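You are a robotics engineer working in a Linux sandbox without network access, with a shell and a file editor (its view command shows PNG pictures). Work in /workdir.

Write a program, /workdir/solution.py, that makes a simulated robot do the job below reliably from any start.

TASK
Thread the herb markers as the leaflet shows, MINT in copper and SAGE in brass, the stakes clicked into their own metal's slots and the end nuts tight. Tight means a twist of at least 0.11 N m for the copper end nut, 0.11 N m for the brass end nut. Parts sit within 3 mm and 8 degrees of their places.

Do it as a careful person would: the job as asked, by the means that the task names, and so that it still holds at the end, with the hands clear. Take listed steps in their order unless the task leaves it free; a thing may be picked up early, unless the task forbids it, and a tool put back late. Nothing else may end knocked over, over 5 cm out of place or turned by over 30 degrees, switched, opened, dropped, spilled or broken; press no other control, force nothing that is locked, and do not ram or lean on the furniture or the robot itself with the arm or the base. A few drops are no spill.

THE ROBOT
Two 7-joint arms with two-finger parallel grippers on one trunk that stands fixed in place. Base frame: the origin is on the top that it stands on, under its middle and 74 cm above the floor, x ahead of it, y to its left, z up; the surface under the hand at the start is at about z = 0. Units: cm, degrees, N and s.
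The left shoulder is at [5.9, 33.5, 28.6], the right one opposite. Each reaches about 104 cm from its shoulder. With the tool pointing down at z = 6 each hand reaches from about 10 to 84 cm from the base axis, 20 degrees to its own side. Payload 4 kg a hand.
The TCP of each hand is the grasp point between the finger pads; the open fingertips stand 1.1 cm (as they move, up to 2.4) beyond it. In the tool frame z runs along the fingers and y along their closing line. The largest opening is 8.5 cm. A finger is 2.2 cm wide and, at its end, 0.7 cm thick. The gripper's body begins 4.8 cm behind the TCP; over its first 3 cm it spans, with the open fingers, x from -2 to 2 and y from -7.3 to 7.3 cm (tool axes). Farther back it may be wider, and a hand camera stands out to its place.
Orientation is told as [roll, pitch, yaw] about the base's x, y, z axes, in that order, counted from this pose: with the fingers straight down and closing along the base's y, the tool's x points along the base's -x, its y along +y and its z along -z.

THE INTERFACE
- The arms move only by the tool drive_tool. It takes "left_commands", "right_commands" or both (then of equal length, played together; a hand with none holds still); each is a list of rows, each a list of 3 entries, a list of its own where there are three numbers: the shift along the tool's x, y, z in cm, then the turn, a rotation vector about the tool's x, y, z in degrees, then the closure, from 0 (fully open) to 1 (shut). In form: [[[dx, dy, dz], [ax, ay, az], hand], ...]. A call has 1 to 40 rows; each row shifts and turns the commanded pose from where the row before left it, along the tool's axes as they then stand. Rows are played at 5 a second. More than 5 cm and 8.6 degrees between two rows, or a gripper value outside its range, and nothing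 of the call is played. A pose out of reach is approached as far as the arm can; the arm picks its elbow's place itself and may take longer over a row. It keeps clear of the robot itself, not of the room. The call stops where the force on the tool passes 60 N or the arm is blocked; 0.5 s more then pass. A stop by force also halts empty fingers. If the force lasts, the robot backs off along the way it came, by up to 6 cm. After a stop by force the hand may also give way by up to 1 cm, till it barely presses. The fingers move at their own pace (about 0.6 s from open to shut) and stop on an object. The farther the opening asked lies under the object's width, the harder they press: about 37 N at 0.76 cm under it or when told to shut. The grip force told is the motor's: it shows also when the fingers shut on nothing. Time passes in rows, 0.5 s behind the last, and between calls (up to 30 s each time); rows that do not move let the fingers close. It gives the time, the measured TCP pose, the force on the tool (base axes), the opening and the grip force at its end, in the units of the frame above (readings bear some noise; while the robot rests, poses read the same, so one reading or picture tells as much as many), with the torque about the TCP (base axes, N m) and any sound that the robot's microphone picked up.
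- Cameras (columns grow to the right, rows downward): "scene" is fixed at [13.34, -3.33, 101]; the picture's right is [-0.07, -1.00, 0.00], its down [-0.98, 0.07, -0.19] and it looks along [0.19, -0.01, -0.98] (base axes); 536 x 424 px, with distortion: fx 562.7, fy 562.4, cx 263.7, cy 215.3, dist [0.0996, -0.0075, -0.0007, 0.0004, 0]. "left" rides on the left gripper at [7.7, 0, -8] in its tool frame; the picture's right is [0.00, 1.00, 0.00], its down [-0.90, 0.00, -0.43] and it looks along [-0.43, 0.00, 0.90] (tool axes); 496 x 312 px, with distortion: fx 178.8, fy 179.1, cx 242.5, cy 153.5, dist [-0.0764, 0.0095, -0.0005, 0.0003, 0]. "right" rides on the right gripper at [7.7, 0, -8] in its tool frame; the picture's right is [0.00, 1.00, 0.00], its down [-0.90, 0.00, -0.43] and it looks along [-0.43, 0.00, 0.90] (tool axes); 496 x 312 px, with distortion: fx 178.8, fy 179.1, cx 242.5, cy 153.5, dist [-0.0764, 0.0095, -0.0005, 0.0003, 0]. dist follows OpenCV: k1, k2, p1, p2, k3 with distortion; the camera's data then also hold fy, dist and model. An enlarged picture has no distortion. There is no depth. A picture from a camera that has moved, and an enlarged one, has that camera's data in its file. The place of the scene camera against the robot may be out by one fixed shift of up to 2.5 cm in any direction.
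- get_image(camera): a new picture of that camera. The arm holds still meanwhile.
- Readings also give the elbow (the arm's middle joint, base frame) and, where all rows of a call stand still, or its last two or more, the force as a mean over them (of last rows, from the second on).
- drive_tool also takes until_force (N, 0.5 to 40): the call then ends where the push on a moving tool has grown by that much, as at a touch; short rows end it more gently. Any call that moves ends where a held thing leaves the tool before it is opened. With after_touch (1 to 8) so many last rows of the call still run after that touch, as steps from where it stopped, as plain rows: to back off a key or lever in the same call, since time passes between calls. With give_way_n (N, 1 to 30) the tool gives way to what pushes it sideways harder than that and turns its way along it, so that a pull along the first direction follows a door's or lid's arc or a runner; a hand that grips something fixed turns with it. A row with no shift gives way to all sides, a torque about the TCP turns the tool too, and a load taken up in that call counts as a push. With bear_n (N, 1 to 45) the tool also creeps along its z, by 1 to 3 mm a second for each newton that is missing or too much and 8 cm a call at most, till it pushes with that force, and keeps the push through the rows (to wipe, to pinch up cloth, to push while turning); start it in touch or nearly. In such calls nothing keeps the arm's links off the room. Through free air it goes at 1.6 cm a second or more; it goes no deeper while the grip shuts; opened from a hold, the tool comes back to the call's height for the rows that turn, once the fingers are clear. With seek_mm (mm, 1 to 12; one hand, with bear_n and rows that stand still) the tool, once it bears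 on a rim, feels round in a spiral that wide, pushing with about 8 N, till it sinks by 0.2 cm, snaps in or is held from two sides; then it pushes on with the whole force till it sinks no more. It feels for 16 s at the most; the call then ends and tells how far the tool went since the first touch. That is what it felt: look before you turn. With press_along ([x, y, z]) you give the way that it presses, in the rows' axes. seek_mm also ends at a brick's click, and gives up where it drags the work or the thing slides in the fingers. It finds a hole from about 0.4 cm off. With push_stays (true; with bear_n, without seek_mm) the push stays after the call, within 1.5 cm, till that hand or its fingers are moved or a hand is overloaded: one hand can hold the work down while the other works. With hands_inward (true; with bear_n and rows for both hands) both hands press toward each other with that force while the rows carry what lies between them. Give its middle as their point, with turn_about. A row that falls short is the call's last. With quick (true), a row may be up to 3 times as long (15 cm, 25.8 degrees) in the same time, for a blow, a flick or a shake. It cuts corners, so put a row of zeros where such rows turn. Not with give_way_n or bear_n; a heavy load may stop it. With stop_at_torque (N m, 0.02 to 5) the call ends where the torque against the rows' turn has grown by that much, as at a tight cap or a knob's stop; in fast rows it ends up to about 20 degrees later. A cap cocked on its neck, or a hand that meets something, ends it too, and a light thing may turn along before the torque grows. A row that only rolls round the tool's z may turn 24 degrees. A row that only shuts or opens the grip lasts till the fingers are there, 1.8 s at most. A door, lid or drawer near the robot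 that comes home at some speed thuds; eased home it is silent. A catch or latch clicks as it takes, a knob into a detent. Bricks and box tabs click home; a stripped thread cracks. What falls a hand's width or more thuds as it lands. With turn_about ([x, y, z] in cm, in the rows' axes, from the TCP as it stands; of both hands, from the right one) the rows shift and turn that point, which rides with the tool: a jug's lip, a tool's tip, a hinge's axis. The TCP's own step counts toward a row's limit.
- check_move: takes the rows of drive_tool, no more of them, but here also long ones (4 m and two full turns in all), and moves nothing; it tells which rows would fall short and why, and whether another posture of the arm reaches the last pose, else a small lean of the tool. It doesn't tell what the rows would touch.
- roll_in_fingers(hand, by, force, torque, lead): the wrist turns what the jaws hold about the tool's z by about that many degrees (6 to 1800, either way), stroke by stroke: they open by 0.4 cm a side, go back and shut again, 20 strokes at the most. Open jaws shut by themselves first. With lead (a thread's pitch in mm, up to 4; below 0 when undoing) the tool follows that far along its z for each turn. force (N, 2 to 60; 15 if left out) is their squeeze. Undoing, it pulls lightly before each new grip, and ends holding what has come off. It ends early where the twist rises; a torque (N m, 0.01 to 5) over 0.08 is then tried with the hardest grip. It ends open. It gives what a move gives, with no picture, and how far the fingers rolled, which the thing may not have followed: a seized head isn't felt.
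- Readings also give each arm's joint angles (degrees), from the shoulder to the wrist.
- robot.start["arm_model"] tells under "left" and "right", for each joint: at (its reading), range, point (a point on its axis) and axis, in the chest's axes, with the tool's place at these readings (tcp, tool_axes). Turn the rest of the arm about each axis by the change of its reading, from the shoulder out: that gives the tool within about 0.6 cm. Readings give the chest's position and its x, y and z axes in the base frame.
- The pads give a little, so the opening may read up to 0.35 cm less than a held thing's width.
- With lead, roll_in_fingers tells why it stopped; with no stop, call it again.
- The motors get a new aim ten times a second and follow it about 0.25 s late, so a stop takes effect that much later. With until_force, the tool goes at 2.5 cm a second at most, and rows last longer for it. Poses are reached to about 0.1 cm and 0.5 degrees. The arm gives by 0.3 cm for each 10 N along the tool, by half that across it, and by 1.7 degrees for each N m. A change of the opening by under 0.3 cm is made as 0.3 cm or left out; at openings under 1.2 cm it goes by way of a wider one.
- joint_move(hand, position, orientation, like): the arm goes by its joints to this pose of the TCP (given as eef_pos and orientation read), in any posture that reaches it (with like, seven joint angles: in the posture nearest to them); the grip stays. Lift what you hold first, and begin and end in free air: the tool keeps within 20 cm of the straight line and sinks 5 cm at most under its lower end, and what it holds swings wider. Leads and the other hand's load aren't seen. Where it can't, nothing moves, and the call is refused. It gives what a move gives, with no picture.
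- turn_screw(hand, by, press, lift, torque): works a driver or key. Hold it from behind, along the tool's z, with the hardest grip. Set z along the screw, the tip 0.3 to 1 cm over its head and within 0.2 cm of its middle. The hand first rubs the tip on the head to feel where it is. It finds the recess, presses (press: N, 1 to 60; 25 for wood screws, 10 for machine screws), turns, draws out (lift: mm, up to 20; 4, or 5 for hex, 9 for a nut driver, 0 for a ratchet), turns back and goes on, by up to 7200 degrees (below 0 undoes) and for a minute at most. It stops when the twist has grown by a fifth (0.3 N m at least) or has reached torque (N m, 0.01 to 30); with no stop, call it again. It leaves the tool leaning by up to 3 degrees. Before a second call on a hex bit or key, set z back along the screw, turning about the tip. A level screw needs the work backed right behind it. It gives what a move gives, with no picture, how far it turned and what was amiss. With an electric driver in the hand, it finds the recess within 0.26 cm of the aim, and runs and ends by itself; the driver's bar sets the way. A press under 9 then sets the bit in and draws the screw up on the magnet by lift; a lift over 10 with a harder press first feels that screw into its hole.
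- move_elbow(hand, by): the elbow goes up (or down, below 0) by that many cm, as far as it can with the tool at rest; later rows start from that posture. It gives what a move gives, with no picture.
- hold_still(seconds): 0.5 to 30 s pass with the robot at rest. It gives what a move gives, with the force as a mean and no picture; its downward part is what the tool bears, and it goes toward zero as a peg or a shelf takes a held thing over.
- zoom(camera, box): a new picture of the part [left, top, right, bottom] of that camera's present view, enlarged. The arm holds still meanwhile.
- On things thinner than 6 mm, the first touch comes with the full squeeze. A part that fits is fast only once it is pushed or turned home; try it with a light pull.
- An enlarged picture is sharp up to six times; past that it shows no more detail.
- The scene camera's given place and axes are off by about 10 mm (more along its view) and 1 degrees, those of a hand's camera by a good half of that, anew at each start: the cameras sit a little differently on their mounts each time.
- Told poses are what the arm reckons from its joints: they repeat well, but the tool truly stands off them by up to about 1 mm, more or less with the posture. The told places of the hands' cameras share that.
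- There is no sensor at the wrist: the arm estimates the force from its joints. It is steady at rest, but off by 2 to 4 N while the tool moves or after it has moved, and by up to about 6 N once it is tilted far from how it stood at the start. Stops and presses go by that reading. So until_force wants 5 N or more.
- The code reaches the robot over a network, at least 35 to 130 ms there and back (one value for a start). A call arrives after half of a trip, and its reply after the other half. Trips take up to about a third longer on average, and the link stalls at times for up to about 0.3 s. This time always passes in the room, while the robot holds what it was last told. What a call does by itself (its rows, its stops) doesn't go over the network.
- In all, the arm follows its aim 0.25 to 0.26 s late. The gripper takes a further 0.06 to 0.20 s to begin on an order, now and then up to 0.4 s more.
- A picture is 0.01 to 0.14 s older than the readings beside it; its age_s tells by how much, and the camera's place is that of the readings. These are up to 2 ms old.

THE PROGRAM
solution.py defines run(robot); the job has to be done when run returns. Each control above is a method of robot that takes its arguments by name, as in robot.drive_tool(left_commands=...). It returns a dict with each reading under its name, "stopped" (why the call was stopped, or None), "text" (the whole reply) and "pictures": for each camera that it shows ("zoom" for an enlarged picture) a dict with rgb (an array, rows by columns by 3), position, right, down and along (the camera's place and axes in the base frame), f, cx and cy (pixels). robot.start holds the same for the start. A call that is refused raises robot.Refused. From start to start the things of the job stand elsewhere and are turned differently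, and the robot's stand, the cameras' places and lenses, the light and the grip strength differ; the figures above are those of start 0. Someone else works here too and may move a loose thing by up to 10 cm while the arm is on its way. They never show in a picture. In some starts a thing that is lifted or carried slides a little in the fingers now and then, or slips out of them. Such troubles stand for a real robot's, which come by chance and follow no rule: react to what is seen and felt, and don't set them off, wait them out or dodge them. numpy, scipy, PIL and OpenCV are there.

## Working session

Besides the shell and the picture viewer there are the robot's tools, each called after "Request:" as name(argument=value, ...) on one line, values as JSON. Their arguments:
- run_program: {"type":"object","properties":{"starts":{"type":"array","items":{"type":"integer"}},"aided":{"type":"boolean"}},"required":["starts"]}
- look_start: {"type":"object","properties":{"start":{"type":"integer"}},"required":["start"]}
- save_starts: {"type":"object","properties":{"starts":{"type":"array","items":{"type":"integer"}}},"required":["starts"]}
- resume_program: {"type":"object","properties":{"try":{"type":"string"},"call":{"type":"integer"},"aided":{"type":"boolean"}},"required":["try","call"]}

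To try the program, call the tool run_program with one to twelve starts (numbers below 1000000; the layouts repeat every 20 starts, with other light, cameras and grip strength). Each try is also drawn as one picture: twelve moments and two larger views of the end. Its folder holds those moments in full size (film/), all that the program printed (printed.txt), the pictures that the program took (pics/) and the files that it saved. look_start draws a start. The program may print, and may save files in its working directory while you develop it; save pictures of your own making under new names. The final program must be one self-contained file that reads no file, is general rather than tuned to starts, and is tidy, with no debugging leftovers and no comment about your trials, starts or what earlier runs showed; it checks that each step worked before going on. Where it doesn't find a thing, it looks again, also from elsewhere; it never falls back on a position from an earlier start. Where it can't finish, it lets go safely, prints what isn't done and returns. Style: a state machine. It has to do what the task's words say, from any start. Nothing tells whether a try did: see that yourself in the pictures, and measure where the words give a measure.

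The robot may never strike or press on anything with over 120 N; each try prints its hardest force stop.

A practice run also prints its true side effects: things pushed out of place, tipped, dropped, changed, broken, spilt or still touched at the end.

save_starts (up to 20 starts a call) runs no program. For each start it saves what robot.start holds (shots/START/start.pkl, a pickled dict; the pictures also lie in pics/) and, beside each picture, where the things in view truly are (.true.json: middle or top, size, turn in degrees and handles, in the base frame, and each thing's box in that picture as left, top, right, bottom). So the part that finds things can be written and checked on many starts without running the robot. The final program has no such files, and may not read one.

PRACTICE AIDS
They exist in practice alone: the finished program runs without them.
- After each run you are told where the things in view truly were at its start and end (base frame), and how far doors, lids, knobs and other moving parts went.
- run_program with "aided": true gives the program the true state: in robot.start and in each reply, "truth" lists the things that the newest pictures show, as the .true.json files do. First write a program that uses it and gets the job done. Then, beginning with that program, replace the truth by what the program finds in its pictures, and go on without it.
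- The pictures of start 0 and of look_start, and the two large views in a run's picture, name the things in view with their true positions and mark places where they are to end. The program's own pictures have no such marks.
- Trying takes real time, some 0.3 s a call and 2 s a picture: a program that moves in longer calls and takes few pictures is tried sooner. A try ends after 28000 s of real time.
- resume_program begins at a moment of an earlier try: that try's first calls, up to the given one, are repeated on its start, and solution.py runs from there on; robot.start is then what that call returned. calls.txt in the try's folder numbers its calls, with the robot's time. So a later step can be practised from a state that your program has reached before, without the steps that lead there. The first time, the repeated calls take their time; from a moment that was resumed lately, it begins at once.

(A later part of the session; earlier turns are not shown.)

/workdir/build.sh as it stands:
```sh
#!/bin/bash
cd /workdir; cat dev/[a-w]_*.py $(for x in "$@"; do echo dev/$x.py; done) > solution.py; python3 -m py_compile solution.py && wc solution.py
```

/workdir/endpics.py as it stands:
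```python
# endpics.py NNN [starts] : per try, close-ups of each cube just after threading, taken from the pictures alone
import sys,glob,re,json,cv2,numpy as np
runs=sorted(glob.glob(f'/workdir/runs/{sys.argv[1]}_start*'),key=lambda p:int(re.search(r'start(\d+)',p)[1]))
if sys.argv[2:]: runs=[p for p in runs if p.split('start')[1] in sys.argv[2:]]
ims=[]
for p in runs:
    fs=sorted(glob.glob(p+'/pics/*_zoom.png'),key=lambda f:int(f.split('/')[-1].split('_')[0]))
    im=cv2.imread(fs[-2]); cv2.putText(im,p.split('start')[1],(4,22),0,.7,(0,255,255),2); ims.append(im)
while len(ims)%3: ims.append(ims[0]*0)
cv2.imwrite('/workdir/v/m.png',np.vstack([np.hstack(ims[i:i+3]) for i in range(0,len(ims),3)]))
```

Request:
run_program(starts=[96,99])

```text
start 96: the program ran to its end; ended at 1775 s after 788 calls; force stops 0; side effects: none; picture: runs/046_start96/film.png
truly, at the start (base frame, cm): threading jig middle [23.7, 2.9, 3.7], turned 172.0 degrees; teal letter bead middle [11.7, 16.2, 0.9], turned 129.0 degrees; pink letter bead middle [24.8, 14.4, 0.9], turned -44.0 degrees; yellow letter bead middle [13.1, 20.1, 1.7], turned -21.0 degrees; red letter bead middle [16.7, 21.3, 1.7], turned -59.0 degrees; round glass bead middle [31.0, -21.5, 1.4], turned 74.0 degrees; blue letter bead middle [13.3, 30.7, 1.7], turned 38.0 degrees; green letter bead middle [13.4, 34.5, 1.7], turned -34.0 degrees; orange letter bead middle [22.1, 37.5, 1.7], turned -111.0 degrees; purple letter bead middle [11.4, 26.1, 0.9], turned -120.0 degrees; copper marker stake middle [22.7, -12.9, 2.8], turned -88.0 degrees; copper end nut middle [32.8, -26.7, 1.7], turned 31.0 degrees; brass marker stake middle [22.9, -18.4, 2.8], turned -88.0 degrees; brass end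 nut middle [9.7, -5.8, 0.8], turned -164.0 degrees; leaflet middle [47.3, 2.2, 13.3], turned -90.0 degrees; white letter bead middle [27.4, 25.9, 1.7], turned -87.0 degrees
truly, at the end (base frame, cm): threading jig middle [23.8, 2.8, 3.7], turned 172.0 degrees; round glass bead middle [19.4, 3.5, 9.2], turned 39.0 degrees; teal letter bead middle [28.3, 2.2, 10.7], turned 172.0 degrees; pink letter bead middle [28.3, 2.3, 12.5], turned -8.0 degrees; yellow letter bead middle [28.2, 2.2, 14.3], turned -98.0 degrees; red letter bead middle [28.3, 2.2, 16.1], turned -99.0 degrees; round glass bead middle [28.2, 2.2, 9.2], turned 57.0 degrees; blue letter bead middle [19.3, 3.4, 10.7], turned 82.0 degrees; green letter bead middle [19.4, 3.4, 12.5], turned 173.0 degrees; orange letter bead middle [19.4, 3.4, 14.3], turned 83.0 degrees; purple letter bead middle [19.4, 3.4, 16.1], turned 173.0 degrees; copper marker stake middle [28.2, 2.2, 9.5], turned -8.0 degrees; copper end nut middle [28.2, 2.2, 17.9], turned -112.0 degrees; brass marker stake middle [19.3, 3.4, 9.5], turned -8.0 degrees; brass end nut middle [19.3, 3.4, 17.9], turned -140.0 degrees; teal t-shirt middle [28.0, -43.7, 3.2], its own corners (two of the hem, then the upper outer ends) [[28.5, -51.6, 0.1], [27.6, -44.4, 0.1], [37.8, -38.7, 0.1], [20.3, -49.2, 0.1]], the middle of its top edge [30.2, -35.3, 0.5], 20% lying open
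THREAD: the brass end nut did not find the rod

start 99: the program ran to its end; ended at 1663 s after 715 calls; force stops 0; side effects: none; picture: runs/046_start99/film.png
truly, at the start (base frame, cm): threading jig middle [28.4, -12.0, 3.7], turned 6.0 degrees; round glass bead middle [26.8, -43.8, 1.4], turned 140.0 degrees; teal letter bead middle [37.2, 7.5, 0.9], turned -62.0 degrees; pink letter bead middle [22.9, 4.7, 1.7], turned -157.0 degrees; yellow letter bead middle [19.0, 1.1, 0.9], turned 65.0 degrees; red letter bead middle [25.5, 18.8, 1.7], turned -16.0 degrees; round glass bead middle [16.0, -31.8, 0.6], turned -115.0 degrees; blue letter bead middle [35.3, 1.5, 1.3], turned 48.0 degrees; green letter bead middle [27.7, 13.3, 1.7], turned -164.0 degrees; orange letter bead middle [38.2, 13.0, 0.9], turned 152.0 degrees; purple letter bead middle [26.5, 25.8, 0.9], turned 89.0 degrees; copper marker stake middle [28.0, -28.5, 2.8], turned -90.0 degrees; copper end nut middle [38.4, -45.8, 0.9], turned -107.0 degrees; brass marker stake middle [28.0, -34.0, 2.8], turned -90.0 degrees; brass end nut middle [17.0, -43.7, 1.7], turned -6.0 degrees; leaflet middle [52.3, -2.4, 13.3], turned -94.0 degrees
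truly, at the end (base frame, cm): threading jig middle [28.4, -12.0, 3.7], turned 6.0 degrees; round glass bead middle [32.9, -11.5, 9.2], turned 120.0 degrees; teal letter bead middle [23.9, -12.4, 10.7], turned -83.0 degrees; pink letter bead middle [24.0, -12.4, 12.5], turned -173.0 degrees; yellow letter bead middle [24.0, -12.5, 14.3], turned 97.0 degrees; red letter bead middle [24.0, -12.4, 16.1], turned 7.0 degrees; round glass bead middle [24.0, -12.5, 9.2], turned 168.0 degrees; blue letter bead middle [33.0, -11.4, 10.7], turned 98.0 degrees; green letter bead middle [33.0, -11.4, 12.5], turned -173.0 degrees; orange letter bead middle [33.0, -11.4, 14.3], turned 7.0 degrees; purple letter bead middle [33.0, -11.4, 16.1], turned 7.0 degrees; copper marker stake middle [24.0, -12.5, 9.5], turned 9.0 degrees; copper end nut middle [24.0, -12.5, 17.9], turned 46.0 degrees; brass marker stake middle [32.9, -11.5, 9.5], turned 7.0 degrees; brass end nut middle [32.9, -11.5, 17.9], turned 161.0 degrees; purple cloth middle [41.7, 38.4, 1.6], its own corners [[38.3, 49.6, 0.1], [32.9, 36.1, 1.3], [39.1, 22.6, 2.2], [52.8, 40.7, 0.1]], 37% lying open
SET_DOWN: it has slipped out of the fingers
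THREAD: the brass end nut did not find the rod
```

```bash
cd /workdir; python3 summ.py 046 | cut -c1-420; grep -A3 "FAULT" runs/046_start96/trace.txt | cut -c1-150 | grep -v "^--" | head -24; sed -n '/FAULT nut/,/== START_NUT/p' runs/046_start99/trace.txt | grep -vE "zoom|joint_move|foot go" | cut -c1-190 | head -24
```

```text
046_start96: |CuSt on_axisNone@77 |BrSt on_axisNone@121 |gl on_axisNone@147 |gl set_down@162 on_axisNone@192 |E set_down@208 |T set_down@254 |G set_down@298 |N set_down@347 |A set_down@398 on_axisNone@426 recheck@428 recheck@431 |I set_down@446 |S set_down@494 |M set_down@540 |CuNut on_axisNone@596 on_axisNone@648 |BrNut set_down@667
   [THREAD@689: the brass end nut did not find the rod] slid@698(THRE [-0.43, 0.01, -0.18] 3.5) set_down@701 on_axisNone@731 on_axisNone@781 |
   peak MB 371 cpu 285
046_start99: |CuSt on_axisNone@79 |BrSt on_axisNone@122 |gl set_down@138 on_axisNone@166 |gl on_axisNone@191 |E slid@199(PICK [-0.04, 0.03, -0.23] 5.0) |T |G |N slid@283(THRE [0.02, 0.01, 0.18] 1.1) |A set_down@320 set_down@339 on_axisNone@374 recheck@376 recheck@379 |I |S set_down@420 |M |CuNut set_down@485 on_axisNone@513 on_axisNone@564 |BrNut set_down@575
   <#576 4] stopped (right hand): the held thing left the tool; the commanded pose is now the measured one>
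   [SET_DOWN@575: it has slipped out of the fingers] search@576 set_down@593
   [THREAD@614: the brass end nut did not find the rod] slid@624(THRE [-0.38, -0.0, -0.17] 2.1) set_down@627 on_axisNone@656 on_axisNone@709 |
   peak MB 371 cpu 291
  FAULT ('jig', 'N bead')
== CHECK after #382 t=773 : N bead on the copper stake
  #383 t=774 drive_tool left  -> [27.73 -3.53 24.21] z[ 0.    0.01 -1.  ] yaw 84 gap 2.99 F[ 0.1 -0.1  0.5] 
  #384 zoom left
  FAULT ('blind', 1)
  #428 zoom left
    on_axis: share 0.34 None
== CHECK after #428 t=830 : A bead on the brass stake
  FAULT ('blind', 2)
  #430 t=843 joint_move left  -> [28.62  4.98 35.7 ] z[-0.19  0.   -0.98] yaw 0 gap 3.04 F[ 0.4 -0.4  1. ] 
  #431 zoom left
    track_jig: moved 2.350890578515346 share 0.93 [23.88  2.88  7.4 ] z[-0. -0.  1.] head -7.4
  FAULT ('jig', 'copper end nut')
== CHECK after #596 t=1095 : copper end nut on the copper stake
  #597 t=1096 drive_tool right  -> [30.83 -3.04 24.08] z[-0.01 -0.   -1.  ] yaw 116 gap 2.99 F[-0.7 -1.   2.8] 
  #598 zoom right
  FAULT nut
  #694 t=1457 drive_tool right  -> [19.61  3.92 21.74] z[ 0. -0. -1.] yaw 52 gap 1.68 F[-0.3  0.4  0.2] 
    foot go [-0.02 -0.04 11.63] off aim [-0.03 -0.03  0.03] 0.1
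  #695 t=1458 drive_tool right  -> [19.68  4.02 20.96] z[ 0.  0. -1.] yaw 52 gap 1.68 F[ 1.6  1.  -0.1] 
  FAULT nut
  #619 t=1349 drive_tool left  -> [ 32.55 -11.93  21.64] z[-0.  0. -1.] yaw -129 gap 1.68 F[-0.6  1.3 -0.2] 
  #620 t=1350 drive_tool left  -> [ 32.59 -11.89  21.14] z[ 0.01 -0.   -1.  ] yaw -128 gap 1.68 F[-0.1 -1.  -0.5] 
  #621 t=1352 drive_tool left {'until_force': 6.0} -> [ 32.57 -11.88  20.45] z[ 0.01 -0.   -1.  ] yaw -128 gap 1.68 F[1.2 0.7 0.3] stopped in row 7 (left hand): the force on the tool changed
    foot feel [ 0.   -0.03 10.34] off aim [0. 0. 0.] 0.0
  #622 t=1354 drive_tool left {'bear_n': 8, 'press_along': [-0.0, -0.01, 1.0]} -> [ 32.58 -11.92  20.45] z[ 0.01 -0.   -1.  ] yaw -128 gap 1.68 F[0.1 2.5 8.5] 
  SETBACK the brass end nut did not find the rod
== RECOVER after #622 t=1354 : brass end nut on the brass stake
  #623 t=1355 drive_tool left  -> [ 32.61 -11.89  22.97] z[ 0. -0. -1.] yaw -128 gap 1.68 F[-0.8  1.6 -1.8] 
  #624 t=1356 drive_tool left  -> [ 32.61 -11.93  23.57] z[ 0.01 -0.   -1.  ] yaw -128 gap 1.68 F[-0.6  0.  -1.8] 
== THREAD after #624 t=1356 : brass end nut on the brass stake
    track_jig: moved 0.036360964298769935 share 0.87 [ 28.43 -12.09   7.4 ] z[ 0. -0.  1.] head -173.3
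    in_fingers: agree 0.80 held [0.12 0.02 1.64] z[ 0.04 -0.   -1.  ] change [-0.38 -0.   -0.17] 2.1 
== SET_DOWN after #627 t=1357 : brass end nut on the brass stake
    in_fingers: agree 0.77 held [0.12 0.01 1.64] z[ 0.04 -0.   -1.  ] change [-0. -0. -0.] 0.0 
  #631 t=1362 drive_tool left  -> [37.89 -0.18  4.62] z[-0.  0. -1.] yaw -120 gap 1.68 F[ 0.3  1.5 -0.3] 
  #632 t=1363 drive_tool left {'until_force': 6.0} -> [37.95 -0.1   2.68] z[ 0.  0. -1.] yaw -120 gap 1.68 F[ 0.  -0.9  2.3] 
  #633 t=1364 drive_tool left  -> [37.9  -0.09  2.55] z[-0.  0. -1.] yaw -120 gap 3.08 F[-1.3  0.8  0. ] 
  #634 t=1366 drive_tool left  -> [37.95  0.01  9.6 ] z[ 0.  0. -1.] yaw -120 gap 3.08 F[-1.1 -0.8  0.6] 
== FIND_PART after #634 t=1366 : brass end nut on the brass stake
  #637 t=1370 drive_tool left  -> [30.53  2.4  13.62] z[ 0.  0. -1.] yaw -135 gap 3.08 F[ 0.  -0.4  0.5] 
    recognise: [38.02 -0.01  1.04] floors [0.0] -> brass end nut [37.9  -0.1   0.89] z[-0.  0.  1.] head -0.0 level True 
  cpu 3.0
== FIND_PART after #638 t=1370 : brass end nut on the brass stake
```

```bash
cd /workdir; ./build.sh; cmp solution.py /tmp/sol_H.py && echo same; awk 'length>120' solution.py
```

```text
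  2545  15669 128719 solution.py
same
```

Request:
run_program(starts=[140,141,142,143,144,145,146,147,148])

```text
start 140: the program ran to its end; ended at 1378 s after 599 calls; force stops 0; side effects: none; picture: runs/047_start140/film.png
truly, at the start (base frame, cm): threading jig middle [38.7, -6.2, 3.7], turned 1.0 degrees; round glass bead middle [48.5, -35.2, 1.4], turned 125.0 degrees; teal letter bead middle [38.1, 18.9, 1.7], turned 172.0 degrees; pink letter bead middle [31.5, 16.4, 1.7], turned 53.0 degrees; yellow letter bead middle [33.8, 6.4, 1.3], turned 43.0 degrees; red letter bead middle [28.1, 22.8, 1.7], turned 85.0 degrees; round glass bead middle [37.9, -18.7, 0.6], turned -98.0 degrees; blue letter bead middle [46.9, 6.8, 0.9], turned 118.0 degrees; green letter bead middle [32.1, 11.6, 1.7], turned -154.0 degrees; orange letter bead middle [36.8, 15.0, 1.7], turned -122.0 degrees; purple letter bead middle [34.5, 27.4, 1.7], turned 97.0 degrees; copper marker stake middle [38.0, -23.5, 2.8], turned -90.0 degrees; copper end nut middle [43.4, -18.7, 0.9], turned -30.0 degrees; brass marker stake middle [38.0, -29.0, 2.8], turned -90.0 degrees; brass end nut middle [25.4, -29.9, 0.9], turned 119.0 degrees; grey letter bead middle [42.4, 10.7, 1.7], turned -80.0 degrees
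truly, at the end (base frame, cm): threading jig middle [38.7, -6.3, 3.7], turned 1.0 degrees; round glass bead middle [34.2, -6.2, 9.2], turned 166.0 degrees; teal letter bead middle [34.3, -6.2, 10.7], turned 177.0 degrees; pink letter bead middle [34.3, -6.3, 12.5], turned 85.0 degrees; yellow letter bead middle [34.2, -6.3, 14.3], turned -4.0 degrees; red letter bead middle [34.2, -6.3, 16.1], turned 90.0 degrees; round glass bead middle [43.3, -6.3, 9.2], turned -107.0 degrees; blue letter bead middle [43.2, -6.3, 10.7], turned 90.0 degrees; green letter bead middle [43.2, -6.3, 12.5], turned 180.0 degrees; orange letter bead middle [43.3, -6.3, 14.3], turned 178.0 degrees; purple letter bead middle [43.2, -6.3, 16.1], turned 90.0 degrees; copper marker stake middle [34.2, -6.3, 9.5], turned 1.0 degrees; copper end nut middle [34.2, -6.3, 17.9], turned -104.0 degrees; brass marker stake middle [43.2, -6.2, 9.5], turned 1.0 degrees; brass end nut middle [43.2, -6.2, 17.9], turned 78.0 degrees; teal t-shirt middle [43.0, -53.7, 3.2], its own corners (two of the hem, then the upper outer ends) [[43.4, -61.6, 0.1], [42.6, -54.4, 0.1], [52.8, -48.8, 0.1], [35.3, -59.2, 0.1]], the middle of its top edge [45.2, -45.3, 0.5], 20% lying open

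start 141: the program ran to its end; ended at 1506 s after 658 calls; force stops 0; side effects: none; picture: runs/047_start141/film.png
truly, at the start (base frame, cm): threading jig middle [27.6, -6.2, 3.7], turned 82.0 degrees; round glass bead middle [21.2, -33.1, 1.4], turned 96.0 degrees; teal letter bead middle [22.9, 29.2, 1.7], turned 6.0 degrees; pink letter bead middle [29.2, 10.3, 1.7], turned -99.0 degrees; yellow letter bead middle [20.7, 13.2, 1.7], turned -41.0 degrees; red letter bead middle [15.1, 29.5, 0.9], turned 77.0 degrees; blue letter bead middle [32.3, 24.9, 1.7], turned 3.0 degrees; green letter bead middle [27.4, 19.3, 1.7], turned 120.0 degrees; orange letter bead middle [18.1, 21.5, 1.7], turned -6.0 degrees; purple letter bead middle [37.3, 23.1, 1.2], turned 24.0 degrees; copper marker stake middle [28.0, -23.5, 2.8], turned -90.0 degrees; copper end nut middle [35.5, -33.6, 1.7], turned -143.0 degrees; brass marker stake middle [28.0, -29.0, 2.8], turned -90.0 degrees; brass end nut middle [25.6, -38.4, 1.7], turned -51.0 degrees; leaflet middle [52.4, 4.6, 13.3], turned -89.0 degrees; green bead board middle [27.9, -30.0, 1.3], turned -90.0 degrees
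truly, at the end (base frame, cm): threading jig middle [27.6, -6.2, 3.7], turned 82.0 degrees; round glass bead middle [27.0, -10.7, 9.2], turned 4.0 degrees; teal letter bead middle [27.1, -10.7, 10.7], turned -98.0 degrees; pink letter bead middle [27.1, -10.6, 12.5], turned -99.0 degrees; yellow letter bead middle [27.1, -10.7, 14.3], turned -8.0 degrees; red letter bead middle [27.1, -10.7, 16.1], turned -98.0 degrees; round glass bead middle [28.3, -1.8, 9.2], turned 77.0 degrees; blue letter bead middle [28.3, -1.8, 10.7], turned -9.0 degrees; green letter bead middle [28.3, -1.7, 12.5], turned 81.0 degrees; orange letter bead middle [28.3, -1.8, 14.3], turned -98.0 degrees; purple letter bead middle [28.3, -1.7, 16.1], turned -8.0 degrees; copper marker stake middle [27.0, -10.7, 9.5], turned 83.0 degrees; copper end nut middle [27.0, -10.7, 17.9], turned 93.0 degrees; brass marker stake middle [28.3, -1.8, 9.5], turned 81.0 degrees; brass end nut middle [28.3, -1.8, 17.9], turned 149.0 degrees; purple cloth middle [41.7, 43.4, 1.6], its own corners [[38.3, 54.6, 0.1], [32.9, 41.1, 1.3], [39.1, 27.6, 2.2], [52.8, 45.7, 0.1]], 37% lying open

start 142: the program ran to its end; ended at 1745 s after 765 calls; force stops 0; side effects: none; picture: runs/047_start142/film.png
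truly, at the start (base frame, cm): threading jig middle [23.5, -5.4, 3.7], turned -136.0 degrees; round glass bead middle [18.8, -33.2, 1.4], turned 25.0 degrees; teal letter bead middle [33.6, 20.0, 0.9], turned 70.0 degrees; pink letter bead middle [20.2, 19.5, 1.7], turned -95.0 degrees; yellow letter bead middle [28.5, 25.7, 1.7], turned -163.0 degrees; red letter bead middle [25.2, 21.1, 1.7], turned -96.0 degrees; round glass bead middle [16.7, -39.8, 1.4], turned -180.0 degrees; blue letter bead middle [13.6, 10.0, 1.7], turned -137.0 degrees; green letter bead middle [24.1, 30.9, 1.2], turned -161.0 degrees; orange letter bead middle [22.0, 14.9, 1.7], turned -117.0 degrees; purple letter bead middle [11.7, 13.6, 0.9], turned -4.0 degrees; copper marker stake middle [23.0, -23.5, 2.8], turned -90.0 degrees; copper end nut middle [20.8, -38.3, 1.7], turned 6.0 degrees; brass marker stake middle [23.0, -29.0, 2.8], turned -90.0 degrees; brass end nut middle [21.1, -17.9, 0.8], turned -11.0 degrees; leaflet middle [46.8, -0.1, 13.3], turned -90.0 degrees
truly, at the end (base frame, cm): threading jig middle [23.5, -5.4, 3.7], turned -137.0 degrees; round glass bead middle [26.8, -2.3, 9.2], turned 91.0 degrees; teal letter bead middle [26.8, -2.3, 10.7], turned 134.0 degrees; pink letter bead middle [26.8, -2.3, 12.5], turned -47.0 degrees; yellow letter bead middle [26.8, -2.3, 14.3], turned -135.0 degrees; red letter bead middle [26.7, -2.3, 16.1], turned -44.0 degrees; round glass bead middle [20.3, -8.6, 9.2], turned 102.0 degrees; blue letter bead middle [20.2, -8.5, 10.7], turned -137.0 degrees; green letter bead middle [20.3, -8.6, 12.5], turned 43.0 degrees; orange letter bead middle [20.3, -8.5, 14.3], turned -136.0 degrees; purple letter bead middle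 [20.3, -8.5, 16.1], turned 43.0 degrees; copper marker stake middle [26.8, -2.3, 9.5], turned 44.0 degrees; copper end nut middle [26.8, -2.3, 17.9], turned -160.0 degrees; brass marker stake middle [20.2, -8.5, 9.5], turned -137.0 degrees; brass end nut middle [20.2, -8.5, 17.9], turned -174.0 degrees; purple cloth middle [36.7, 43.4, 1.6], its own corners [[33.3, 54.6, 0.1], [27.9, 41.1, 1.3], [34.1, 27.6, 2.2], [47.8, 45.7, 0.1]], 37% lying open
PICK_PART: it has slipped out of the fingers

start 143: the program ran to its end; ended at 1496 s after 660 calls; force stops 0; side effects: none; picture: runs/047_start143/film.png
truly, at the start (base frame, cm): threading jig middle [30.3, 0.3, 3.7], turned 54.0 degrees; round glass bead middle [42.3, -36.3, 0.6], turned 81.0 degrees; teal letter bead middle [39.4, 25.6, 1.7], turned -124.0 degrees; pink letter bead middle [20.9, 28.4, 0.9], turned -100.0 degrees; yellow letter bead middle [33.9, 30.0, 1.7], turned -174.0 degrees; red letter bead middle [25.4, 19.5, 1.7], turned -17.0 degrees; round glass bead middle [26.0, -36.4, 0.6], turned -95.0 degrees; blue letter bead middle [26.5, 15.2, 1.7], turned 167.0 degrees; green letter bead middle [35.1, 36.7, 0.9], turned 177.0 degrees; orange letter bead middle [25.3, 36.1, 0.9], turned 155.0 degrees; purple letter bead middle [32.5, 21.2, 1.7], turned -51.0 degrees; copper marker stake middle [33.0, -18.5, 2.8], turned -90.0 degrees; copper end nut middle [24.0, -29.9, 1.7], turned -153.0 degrees; brass marker stake middle [33.0, -24.0, 2.8], turned -90.0 degrees; brass end nut middle [24.3, -13.6, 0.9], turned -146.0 degrees; green bead board middle [32.9, -25.0, 1.3], turned -90.0 degrees
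truly, at the end (base frame, cm): threading jig middle [30.3, 0.3, 3.7], turned 53.0 degrees; round glass bead middle [33.0, 3.9, 9.2], turned 95.0 degrees; teal letter bead middle [27.7, -3.4, 10.7], turned -128.0 degrees; pink letter bead middle [27.7, -3.3, 12.5], turned 53.0 degrees; yellow letter bead middle [27.7, -3.3, 14.3], turned 143.0 degrees; red letter bead middle [27.7, -3.4, 16.1], turned -36.0 degrees; round glass bead middle [27.6, -3.3, 9.2], turned -46.0 degrees; blue letter bead middle [33.1, 3.9, 10.7], turned -127.0 degrees; green letter bead middle [33.0, 3.9, 12.5], turned 144.0 degrees; orange letter bead middle [33.1, 3.9, 14.3], turned 144.0 degrees; purple letter bead middle [33.0, 3.8, 16.1], turned -34.0 degrees; copper marker stake middle [27.6, -3.3, 9.5], turned 53.0 degrees; copper end nut middle [27.6, -3.3, 17.9], turned -1.0 degrees; brass marker stake middle [33.0, 3.9, 9.5], turned 54.0 degrees; brass end nut middle [33.0, 3.9, 17.9], turned 141.0 degrees; teal t-shirt middle [38.0, -48.7, 3.2], its own corners (two of the hem, then the upper outer ends) [[38.4, -56.6, 0.1], [37.6, -49.4, 0.1], [47.8, -43.8, 0.1], [30.3, -54.2, 0.1]], the middle of its top edge [40.2, -40.3, 0.5], 20% lying open

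start 144: the program ran to its end; ended at 1482 s after 639 calls; force stops 0; side effects: none; picture: runs/047_start144/film.png
truly, at the start (base frame, cm): threading jig middle [29.8, -10.8, 3.7], turned 164.0 degrees; round glass bead middle [16.1, -23.7, 0.6], turned 12.0 degrees; teal letter bead middle [37.1, 6.6, 0.9], turned -100.0 degrees; pink letter bead middle [26.9, 10.7, 1.7], turned -98.0 degrees; yellow letter bead middle [37.4, 17.9, 0.9], turned 31.0 degrees; red letter bead middle [26.9, 16.4, 1.7], turned -109.0 degrees; round glass bead middle [23.8, -34.5, 1.4], turned -112.0 degrees; blue letter bead middle [21.2, 10.5, 1.7], turned -6.0 degrees; green letter bead middle [20.1, 27.3, 1.7], turned -26.0 degrees; orange letter bead middle [16.9, 11.1, 1.3], turned 49.0 degrees; purple letter bead middle [17.2, 19.2, 1.4], turned -139.0 degrees; copper marker stake middle [28.3, -25.2, 2.8], turned -90.0 degrees; copper end nut middle [34.3, -41.2, 1.7], turned -32.0 degrees; brass marker stake middle [28.3, -30.7, 2.8], turned -90.0 degrees; brass end nut middle [43.0, -34.7, 0.8], turned -145.0 degrees; leaflet middle [52.0, -6.1, 13.3], turned -91.0 degrees
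truly, at the end (base frame, cm): threading jig middle [29.8, -10.8, 3.7], turned 164.0 degrees; round glass bead middle [34.1, -12.0, 9.2], turned 74.0 degrees; teal letter bead middle [34.1, -11.9, 10.7], turned -106.0 degrees; pink letter bead middle [34.0, -12.0, 12.5], turned -106.0 degrees; yellow letter bead middle [34.1, -12.0, 14.3], turned -16.0 degrees; red letter bead middle [34.0, -12.0, 16.1], turned -106.0 degrees; round glass bead middle [25.5, -9.5, 9.2], turned -46.0 degrees; blue letter bead middle [25.5, -9.5, 10.7], turned -16.0 degrees; green letter bead middle [25.5, -9.5, 12.5], turned -16.0 degrees; orange letter bead middle [25.5, -9.4, 14.3], turned -16.0 degrees; purple letter bead middle [25.5, -9.4, 16.1], turned -105.0 degrees; copper marker stake middle [34.1, -12.0, 9.5], turned -16.0 degrees; copper end nut middle [34.1, -12.0, 17.9], turned -123.0 degrees; brass marker stake middle [25.5, -9.5, 9.5], turned -16.0 degrees; brass end nut middle [25.5, -9.5, 17.9], turned -127.0 degrees; purple cloth middle [41.8, 43.3, 1.6], its own corners [[38.3, 54.5, 0.1], [32.9, 41.1, 1.3], [39.1, 27.6, 2.2], [52.8, 45.7, 0.1]], 37% lying open

start 145: the program ran to its end; ended at 1761 s after 800 calls; force stops 0; side effects: none; picture: runs/047_start145/film.png
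truly, at the start (base frame, cm): threading jig middle [25.1, -1.9, 3.7], turned -52.0 degrees; round glass bead middle [18.4, -27.7, 1.4], turned -69.0 degrees; teal letter bead middle [28.6, 32.6, 1.7], turned 36.0 degrees; pink letter bead middle [23.7, 34.0, 1.7], turned 62.0 degrees; yellow letter bead middle [24.4, 14.7, 1.7], turned -157.0 degrees; red letter bead middle [38.1, 16.5, 0.9], turned -71.0 degrees; round glass bead middle [15.6, -15.9, 0.9], turned 90.0 degrees; blue letter bead middle [17.5, 11.2, 0.9], turned -144.0 degrees; green letter bead middle [16.4, 19.5, 0.9], turned -62.0 degrees; orange letter bead middle [20.9, 23.7, 1.7], turned 125.0 degrees; purple letter bead middle [19.4, 14.9, 1.7], turned -108.0 degrees; copper marker stake middle [28.0, -18.5, 2.8], turned -90.0 degrees; copper end nut middle [29.2, -36.6, 0.8], turned -177.0 degrees; brass marker stake middle [28.0, -24.0, 2.8], turned -90.0 degrees; brass end nut middle [22.0, -33.4, 1.7], turned 75.0 degrees; leaflet middle [51.9, 1.6, 13.3], turned -91.0 degrees
truly, at the end (base frame, cm): threading jig middle [25.1, -1.8, 3.7], turned -52.0 degrees; round glass bead middle [27.9, -5.5, 9.2], turned -89.0 degrees; teal letter bead middle [22.4, 1.7, 10.7], turned -54.0 degrees; pink letter bead middle [22.4, 1.7, 12.5], turned -54.0 degrees; yellow letter bead middle [22.4, 1.7, 14.3], turned -143.0 degrees; red letter bead middle [22.4, 1.7, 16.1], turned -54.0 degrees; round glass bead middle [22.3, 1.7, 9.2], turned -142.0 degrees; blue letter bead middle [27.9, -5.5, 10.7], turned -143.0 degrees; green letter bead middle [27.9, -5.5, 12.5], turned -53.0 degrees; orange letter bead middle [28.0, -5.4, 14.3], turned 127.0 degrees; purple letter bead middle [28.0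, -5.4, 16.1], turned -53.0 degrees; copper marker stake middle [22.4, 1.7, 9.5], turned -51.0 degrees; copper end nut middle [22.4, 1.7, 17.9], turned 54.0 degrees; brass marker stake middle [27.9, -5.4, 9.5], turned 127.0 degrees; brass end nut middle [27.9, -5.4, 17.9], turned -106.0 degrees; teal t-shirt middle [33.0, -48.7, 3.2], its own corners (two of the hem, then the upper outer ends) [[33.5, -56.6, 0.1], [32.6, -49.4, 0.1], [42.8, -43.7, 0.1], [25.3, -54.2, 0.1]], the middle of its top edge [35.2, -40.3, 0.5], 20% lying open
PICK_PART: the fingers did not close on it

start 146: the program ran to its end; ended at 1467 s after 638 calls; force stops 0; side effects: none; picture: runs/047_start146/film.png
truly, at the start (base frame, cm): threading jig middle [35.1, -7.4, 3.7], turned -97.0 degrees; round glass bead middle [34.7, -39.4, 1.4], turned -30.0 degrees; teal letter bead middle [31.4, 26.1, 1.7], turned -124.0 degrees; pink letter bead middle [21.7, 14.7, 0.9], turned 72.0 degrees; yellow letter bead middle [42.9, 10.8, 0.9], turned -80.0 degrees; red letter bead middle [31.4, 5.5, 0.9], turned -33.0 degrees; round glass bead middle [20.1, -25.3, 0.9], turned 77.0 degrees; blue letter bead middle [25.3, 6.3, 0.9], turned -170.0 degrees; green letter bead middle [34.6, 31.0, 0.9], turned -56.0 degrees; orange letter bead middle [24.2, 28.6, 1.7], turned 155.0 degrees; purple letter bead middle [25.7, 13.9, 1.7], turned 1.0 degrees; copper marker stake middle [33.0, -23.5, 2.8], turned -90.0 degrees; copper end nut middle [30.0, -32.4, 1.7], turned -75.0 degrees; brass marker stake middle [33.0, -29.0, 2.8], turned -90.0 degrees; brass end nut middle [42.1, -39.9, 1.7], turned -104.0 degrees; leaflet middle [56.1, 0.9, 13.3], turned -91.0 degrees
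truly, at the end (base frame, cm): threading jig middle [35.2, -7.4, 3.7], turned -98.0 degrees; round glass bead middle [35.9, -2.9, 9.2], turned 40.0 degrees; teal letter bead middle [35.9, -3.0, 10.7], turned 172.0 degrees; pink letter bead middle [36.0, -2.9, 12.5], turned 83.0 degrees; yellow letter bead middle [36.0, -3.0, 14.3], turned -7.0 degrees; red letter bead middle [36.0, -3.0, 16.1], turned -9.0 degrees; round glass bead middle [34.5, -11.9, 9.2], turned 10.0 degrees; blue letter bead middle [34.6, -11.9, 10.7], turned 171.0 degrees; green letter bead middle [34.6, -11.8, 12.5], turned -99.0 degrees; orange letter bead middle [34.6, -11.8, 14.3], turned 171.0 degrees; purple letter bead middle [34.6, -11.8, 16.1], turned -8.0 degrees; copper marker stake middle [35.9, -2.9, 9.5], turned 82.0 degrees; copper end nut middle [35.9, -2.9, 17.9], turned 144.0 degrees; brass marker stake middle [34.6, -11.9, 9.5], turned 81.0 degrees; brass end nut middle [34.6, -11.9, 17.9], turned -177.0 degrees; purple cloth middle [46.8, 43.3, 1.6], its own corners [[43.3, 54.5, 0.1], [37.9, 41.1, 1.3], [44.1, 27.6, 2.2], [57.8, 45.7, 0.1]], 37% lying open
PICK_PART: the fingers did not close on it

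start 147: the program ran to its end; ended at 1464 s after 635 calls; force stops 0; side effects: none; picture: runs/047_start147/film.png
truly, at the start (base frame, cm): threading jig middle [39.2, 0.6, 3.7], turned -156.0 degrees; round glass bead middle [43.8, -13.9, 0.6], turned 57.0 degrees; teal letter bead middle [45.7, 24.4, 1.7], turned -138.0 degrees; pink letter bead middle [26.6, 21.3, 0.9], turned 84.0 degrees; yellow letter bead middle [31.7, 15.8, 1.7], turned -78.0 degrees; red letter bead middle [27.6, 13.3, 1.4], turned -122.0 degrees; round glass bead middle [35.4, -15.0, 0.9], turned 177.0 degrees; blue letter bead middle [39.3, 9.8, 0.9], turned 13.0 degrees; green letter bead middle [38.7, 29.6, 1.7], turned -166.0 degrees; orange letter bead middle [34.5, 22.6, 1.7], turned 17.0 degrees; purple letter bead middle [34.6, 32.9, 1.7], turned 88.0 degrees; copper marker stake middle [38.6, -19.4, 2.8], turned -90.0 degrees; copper end nut middle [26.2, -18.3, 0.9], turned -3.0 degrees; brass marker stake middle [38.6, -24.9, 2.8], turned -90.0 degrees; brass end nut middle [42.5, -28.9, 1.7], turned 168.0 degrees; white letter bead middle [43.1, 20.2, 1.7], turned -88.0 degrees
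truly, at the end (base frame, cm): threading jig middle [39.3, 0.6, 3.7], turned -156.0 degrees; round glass bead middle [35.2, -1.2, 9.2], turned 95.0 degrees; teal letter bead middle [43.5, 2.4, 10.7], turned -156.0 degrees; pink letter bead middle [43.4, 2.3, 12.5], turned 24.0 degrees; yellow letter bead middle [43.4, 2.4, 14.3], turned -66.0 degrees; red letter bead middle [43.4, 2.4, 16.1], turned -66.0 degrees; round glass bead middle [43.4, 2.4, 9.2], turned 153.0 degrees; blue letter bead middle [35.2, -1.2, 10.7], turned 24.0 degrees; green letter bead middle [35.1, -1.3, 12.5], turned -156.0 degrees; orange letter bead middle [35.1, -1.3, 14.3], turned 25.0 degrees; purple letter bead middle [35.2, -1.3, 16.1], turned 24.0 degrees; copper marker stake middle [43.4, 2.4, 9.5], turned 22.0 degrees; copper end nut middle [43.4, 2.4, 17.9], turned 13.0 degrees; brass marker stake middle [35.1, -1.2, 9.5], turned 24.0 degrees; brass end nut middle [35.1, -1.2, 17.9], turned 98.0 degrees; teal t-shirt middle [43.0, -48.7, 3.2], its own corners (two of the hem, then the upper outer ends) [[43.5, -56.6, 0.1], [42.6, -49.4, 0.1], [52.8, -43.7, 0.1], [35.3, -54.2, 0.1]], the middle of its top edge [45.2, -40.3, 0.5], 20% lying open

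start 148: the program ran to its end; ended at 1588 s after 675 calls; force stops 0; side effects: none; picture: runs/047_start148/film.png
truly, at the start (base frame, cm): threading jig middle [29.5, 7.5, 3.7], turned -14.0 degrees; round glass bead middle [17.1, -22.2, 1.4], turned 39.0 degrees; teal letter bead middle [16.4, 40.2, 0.9], turned -98.0 degrees; pink letter bead middle [19.6, 19.0, 1.7], turned -9.0 degrees; yellow letter bead middle [24.2, 24.8, 1.7], turned -53.0 degrees; red letter bead middle [28.1, 20.3, 1.7], turned -84.0 degrees; round glass bead middle [37.2, -9.3, 0.9], turned -177.0 degrees; blue letter bead middle [15.3, 26.5, 0.9], turned -113.0 degrees; green letter bead middle [26.5, 36.1, 1.7], turned 69.0 degrees; orange letter bead middle [36.5, 16.5, 0.9], turned -164.0 degrees; purple letter bead middle [23.0, 37.3, 1.7], turned -162.0 degrees; copper marker stake middle [28.0, -13.5, 2.8], turned -90.0 degrees; copper end nut middle [26.6, -31.1, 0.9], turned -137.0 degrees; brass marker stake middle [28.0, -19.0, 2.8], turned -90.0 degrees; brass end nut middle [39.8, -15.3, 0.9], turned -104.0 degrees; green bead board middle [27.9, -20.0, 1.3], turned -90.0 degrees
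truly, at the end (base frame, cm): threading jig middle [29.5, 7.5, 3.7], turned -15.0 degrees; round glass bead middle [33.9, 6.3, 9.2], turned -16.0 degrees; teal letter bead middle [25.2, 8.6, 10.7], turned -105.0 degrees; pink letter bead middle [25.3, 8.7, 12.5], turned -14.0 degrees; yellow letter bead middle [25.2, 8.6, 14.3], turned -14.0 degrees; red letter bead middle [25.2, 8.6, 16.1], turned -104.0 degrees; round glass bead middle [25.3, 8.6, 9.2], turned 157.0 degrees; blue letter bead middle [34.0, 6.4, 10.7], turned 165.0 degrees; green letter bead middle [33.9, 6.3, 12.5], turned 75.0 degrees; orange letter bead middle [34.0, 6.4, 14.3], turned 165.0 degrees; purple letter bead middle [33.9, 6.3, 16.1], turned 74.0 degrees; copper marker stake middle [25.2, 8.6, 9.5], turned -15.0 degrees; copper end nut middle [25.2, 8.6, 17.9], turned -7.0 degrees; brass marker stake middle [33.9, 6.4, 9.5], turned -14.0 degrees; brass end nut middle [33.9, 6.4, 17.9], turned 108.0 degrees; teal t-shirt middle [33.0, -43.7, 3.2], its own corners (two of the hem, then the upper outer ends) [[33.5, -51.6, 0.1], [32.6, -44.4, 0.1], [42.8, -38.7, 0.1], [25.3, -49.2, 0.1]], the middle of its top edge [35.2, -35.3, 0.5], 20% lying open
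```

```bash
cd /workdir && cmp solution.py /tmp/sol_H.py && echo same && wc solution.py && python3 endpics.py 047 && ls -la v/m.png
```

```text
same
  2545  15669 128719 solution.py
-rw-r--r-- 1 agent agent 2053753 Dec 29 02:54 v/m.png
```

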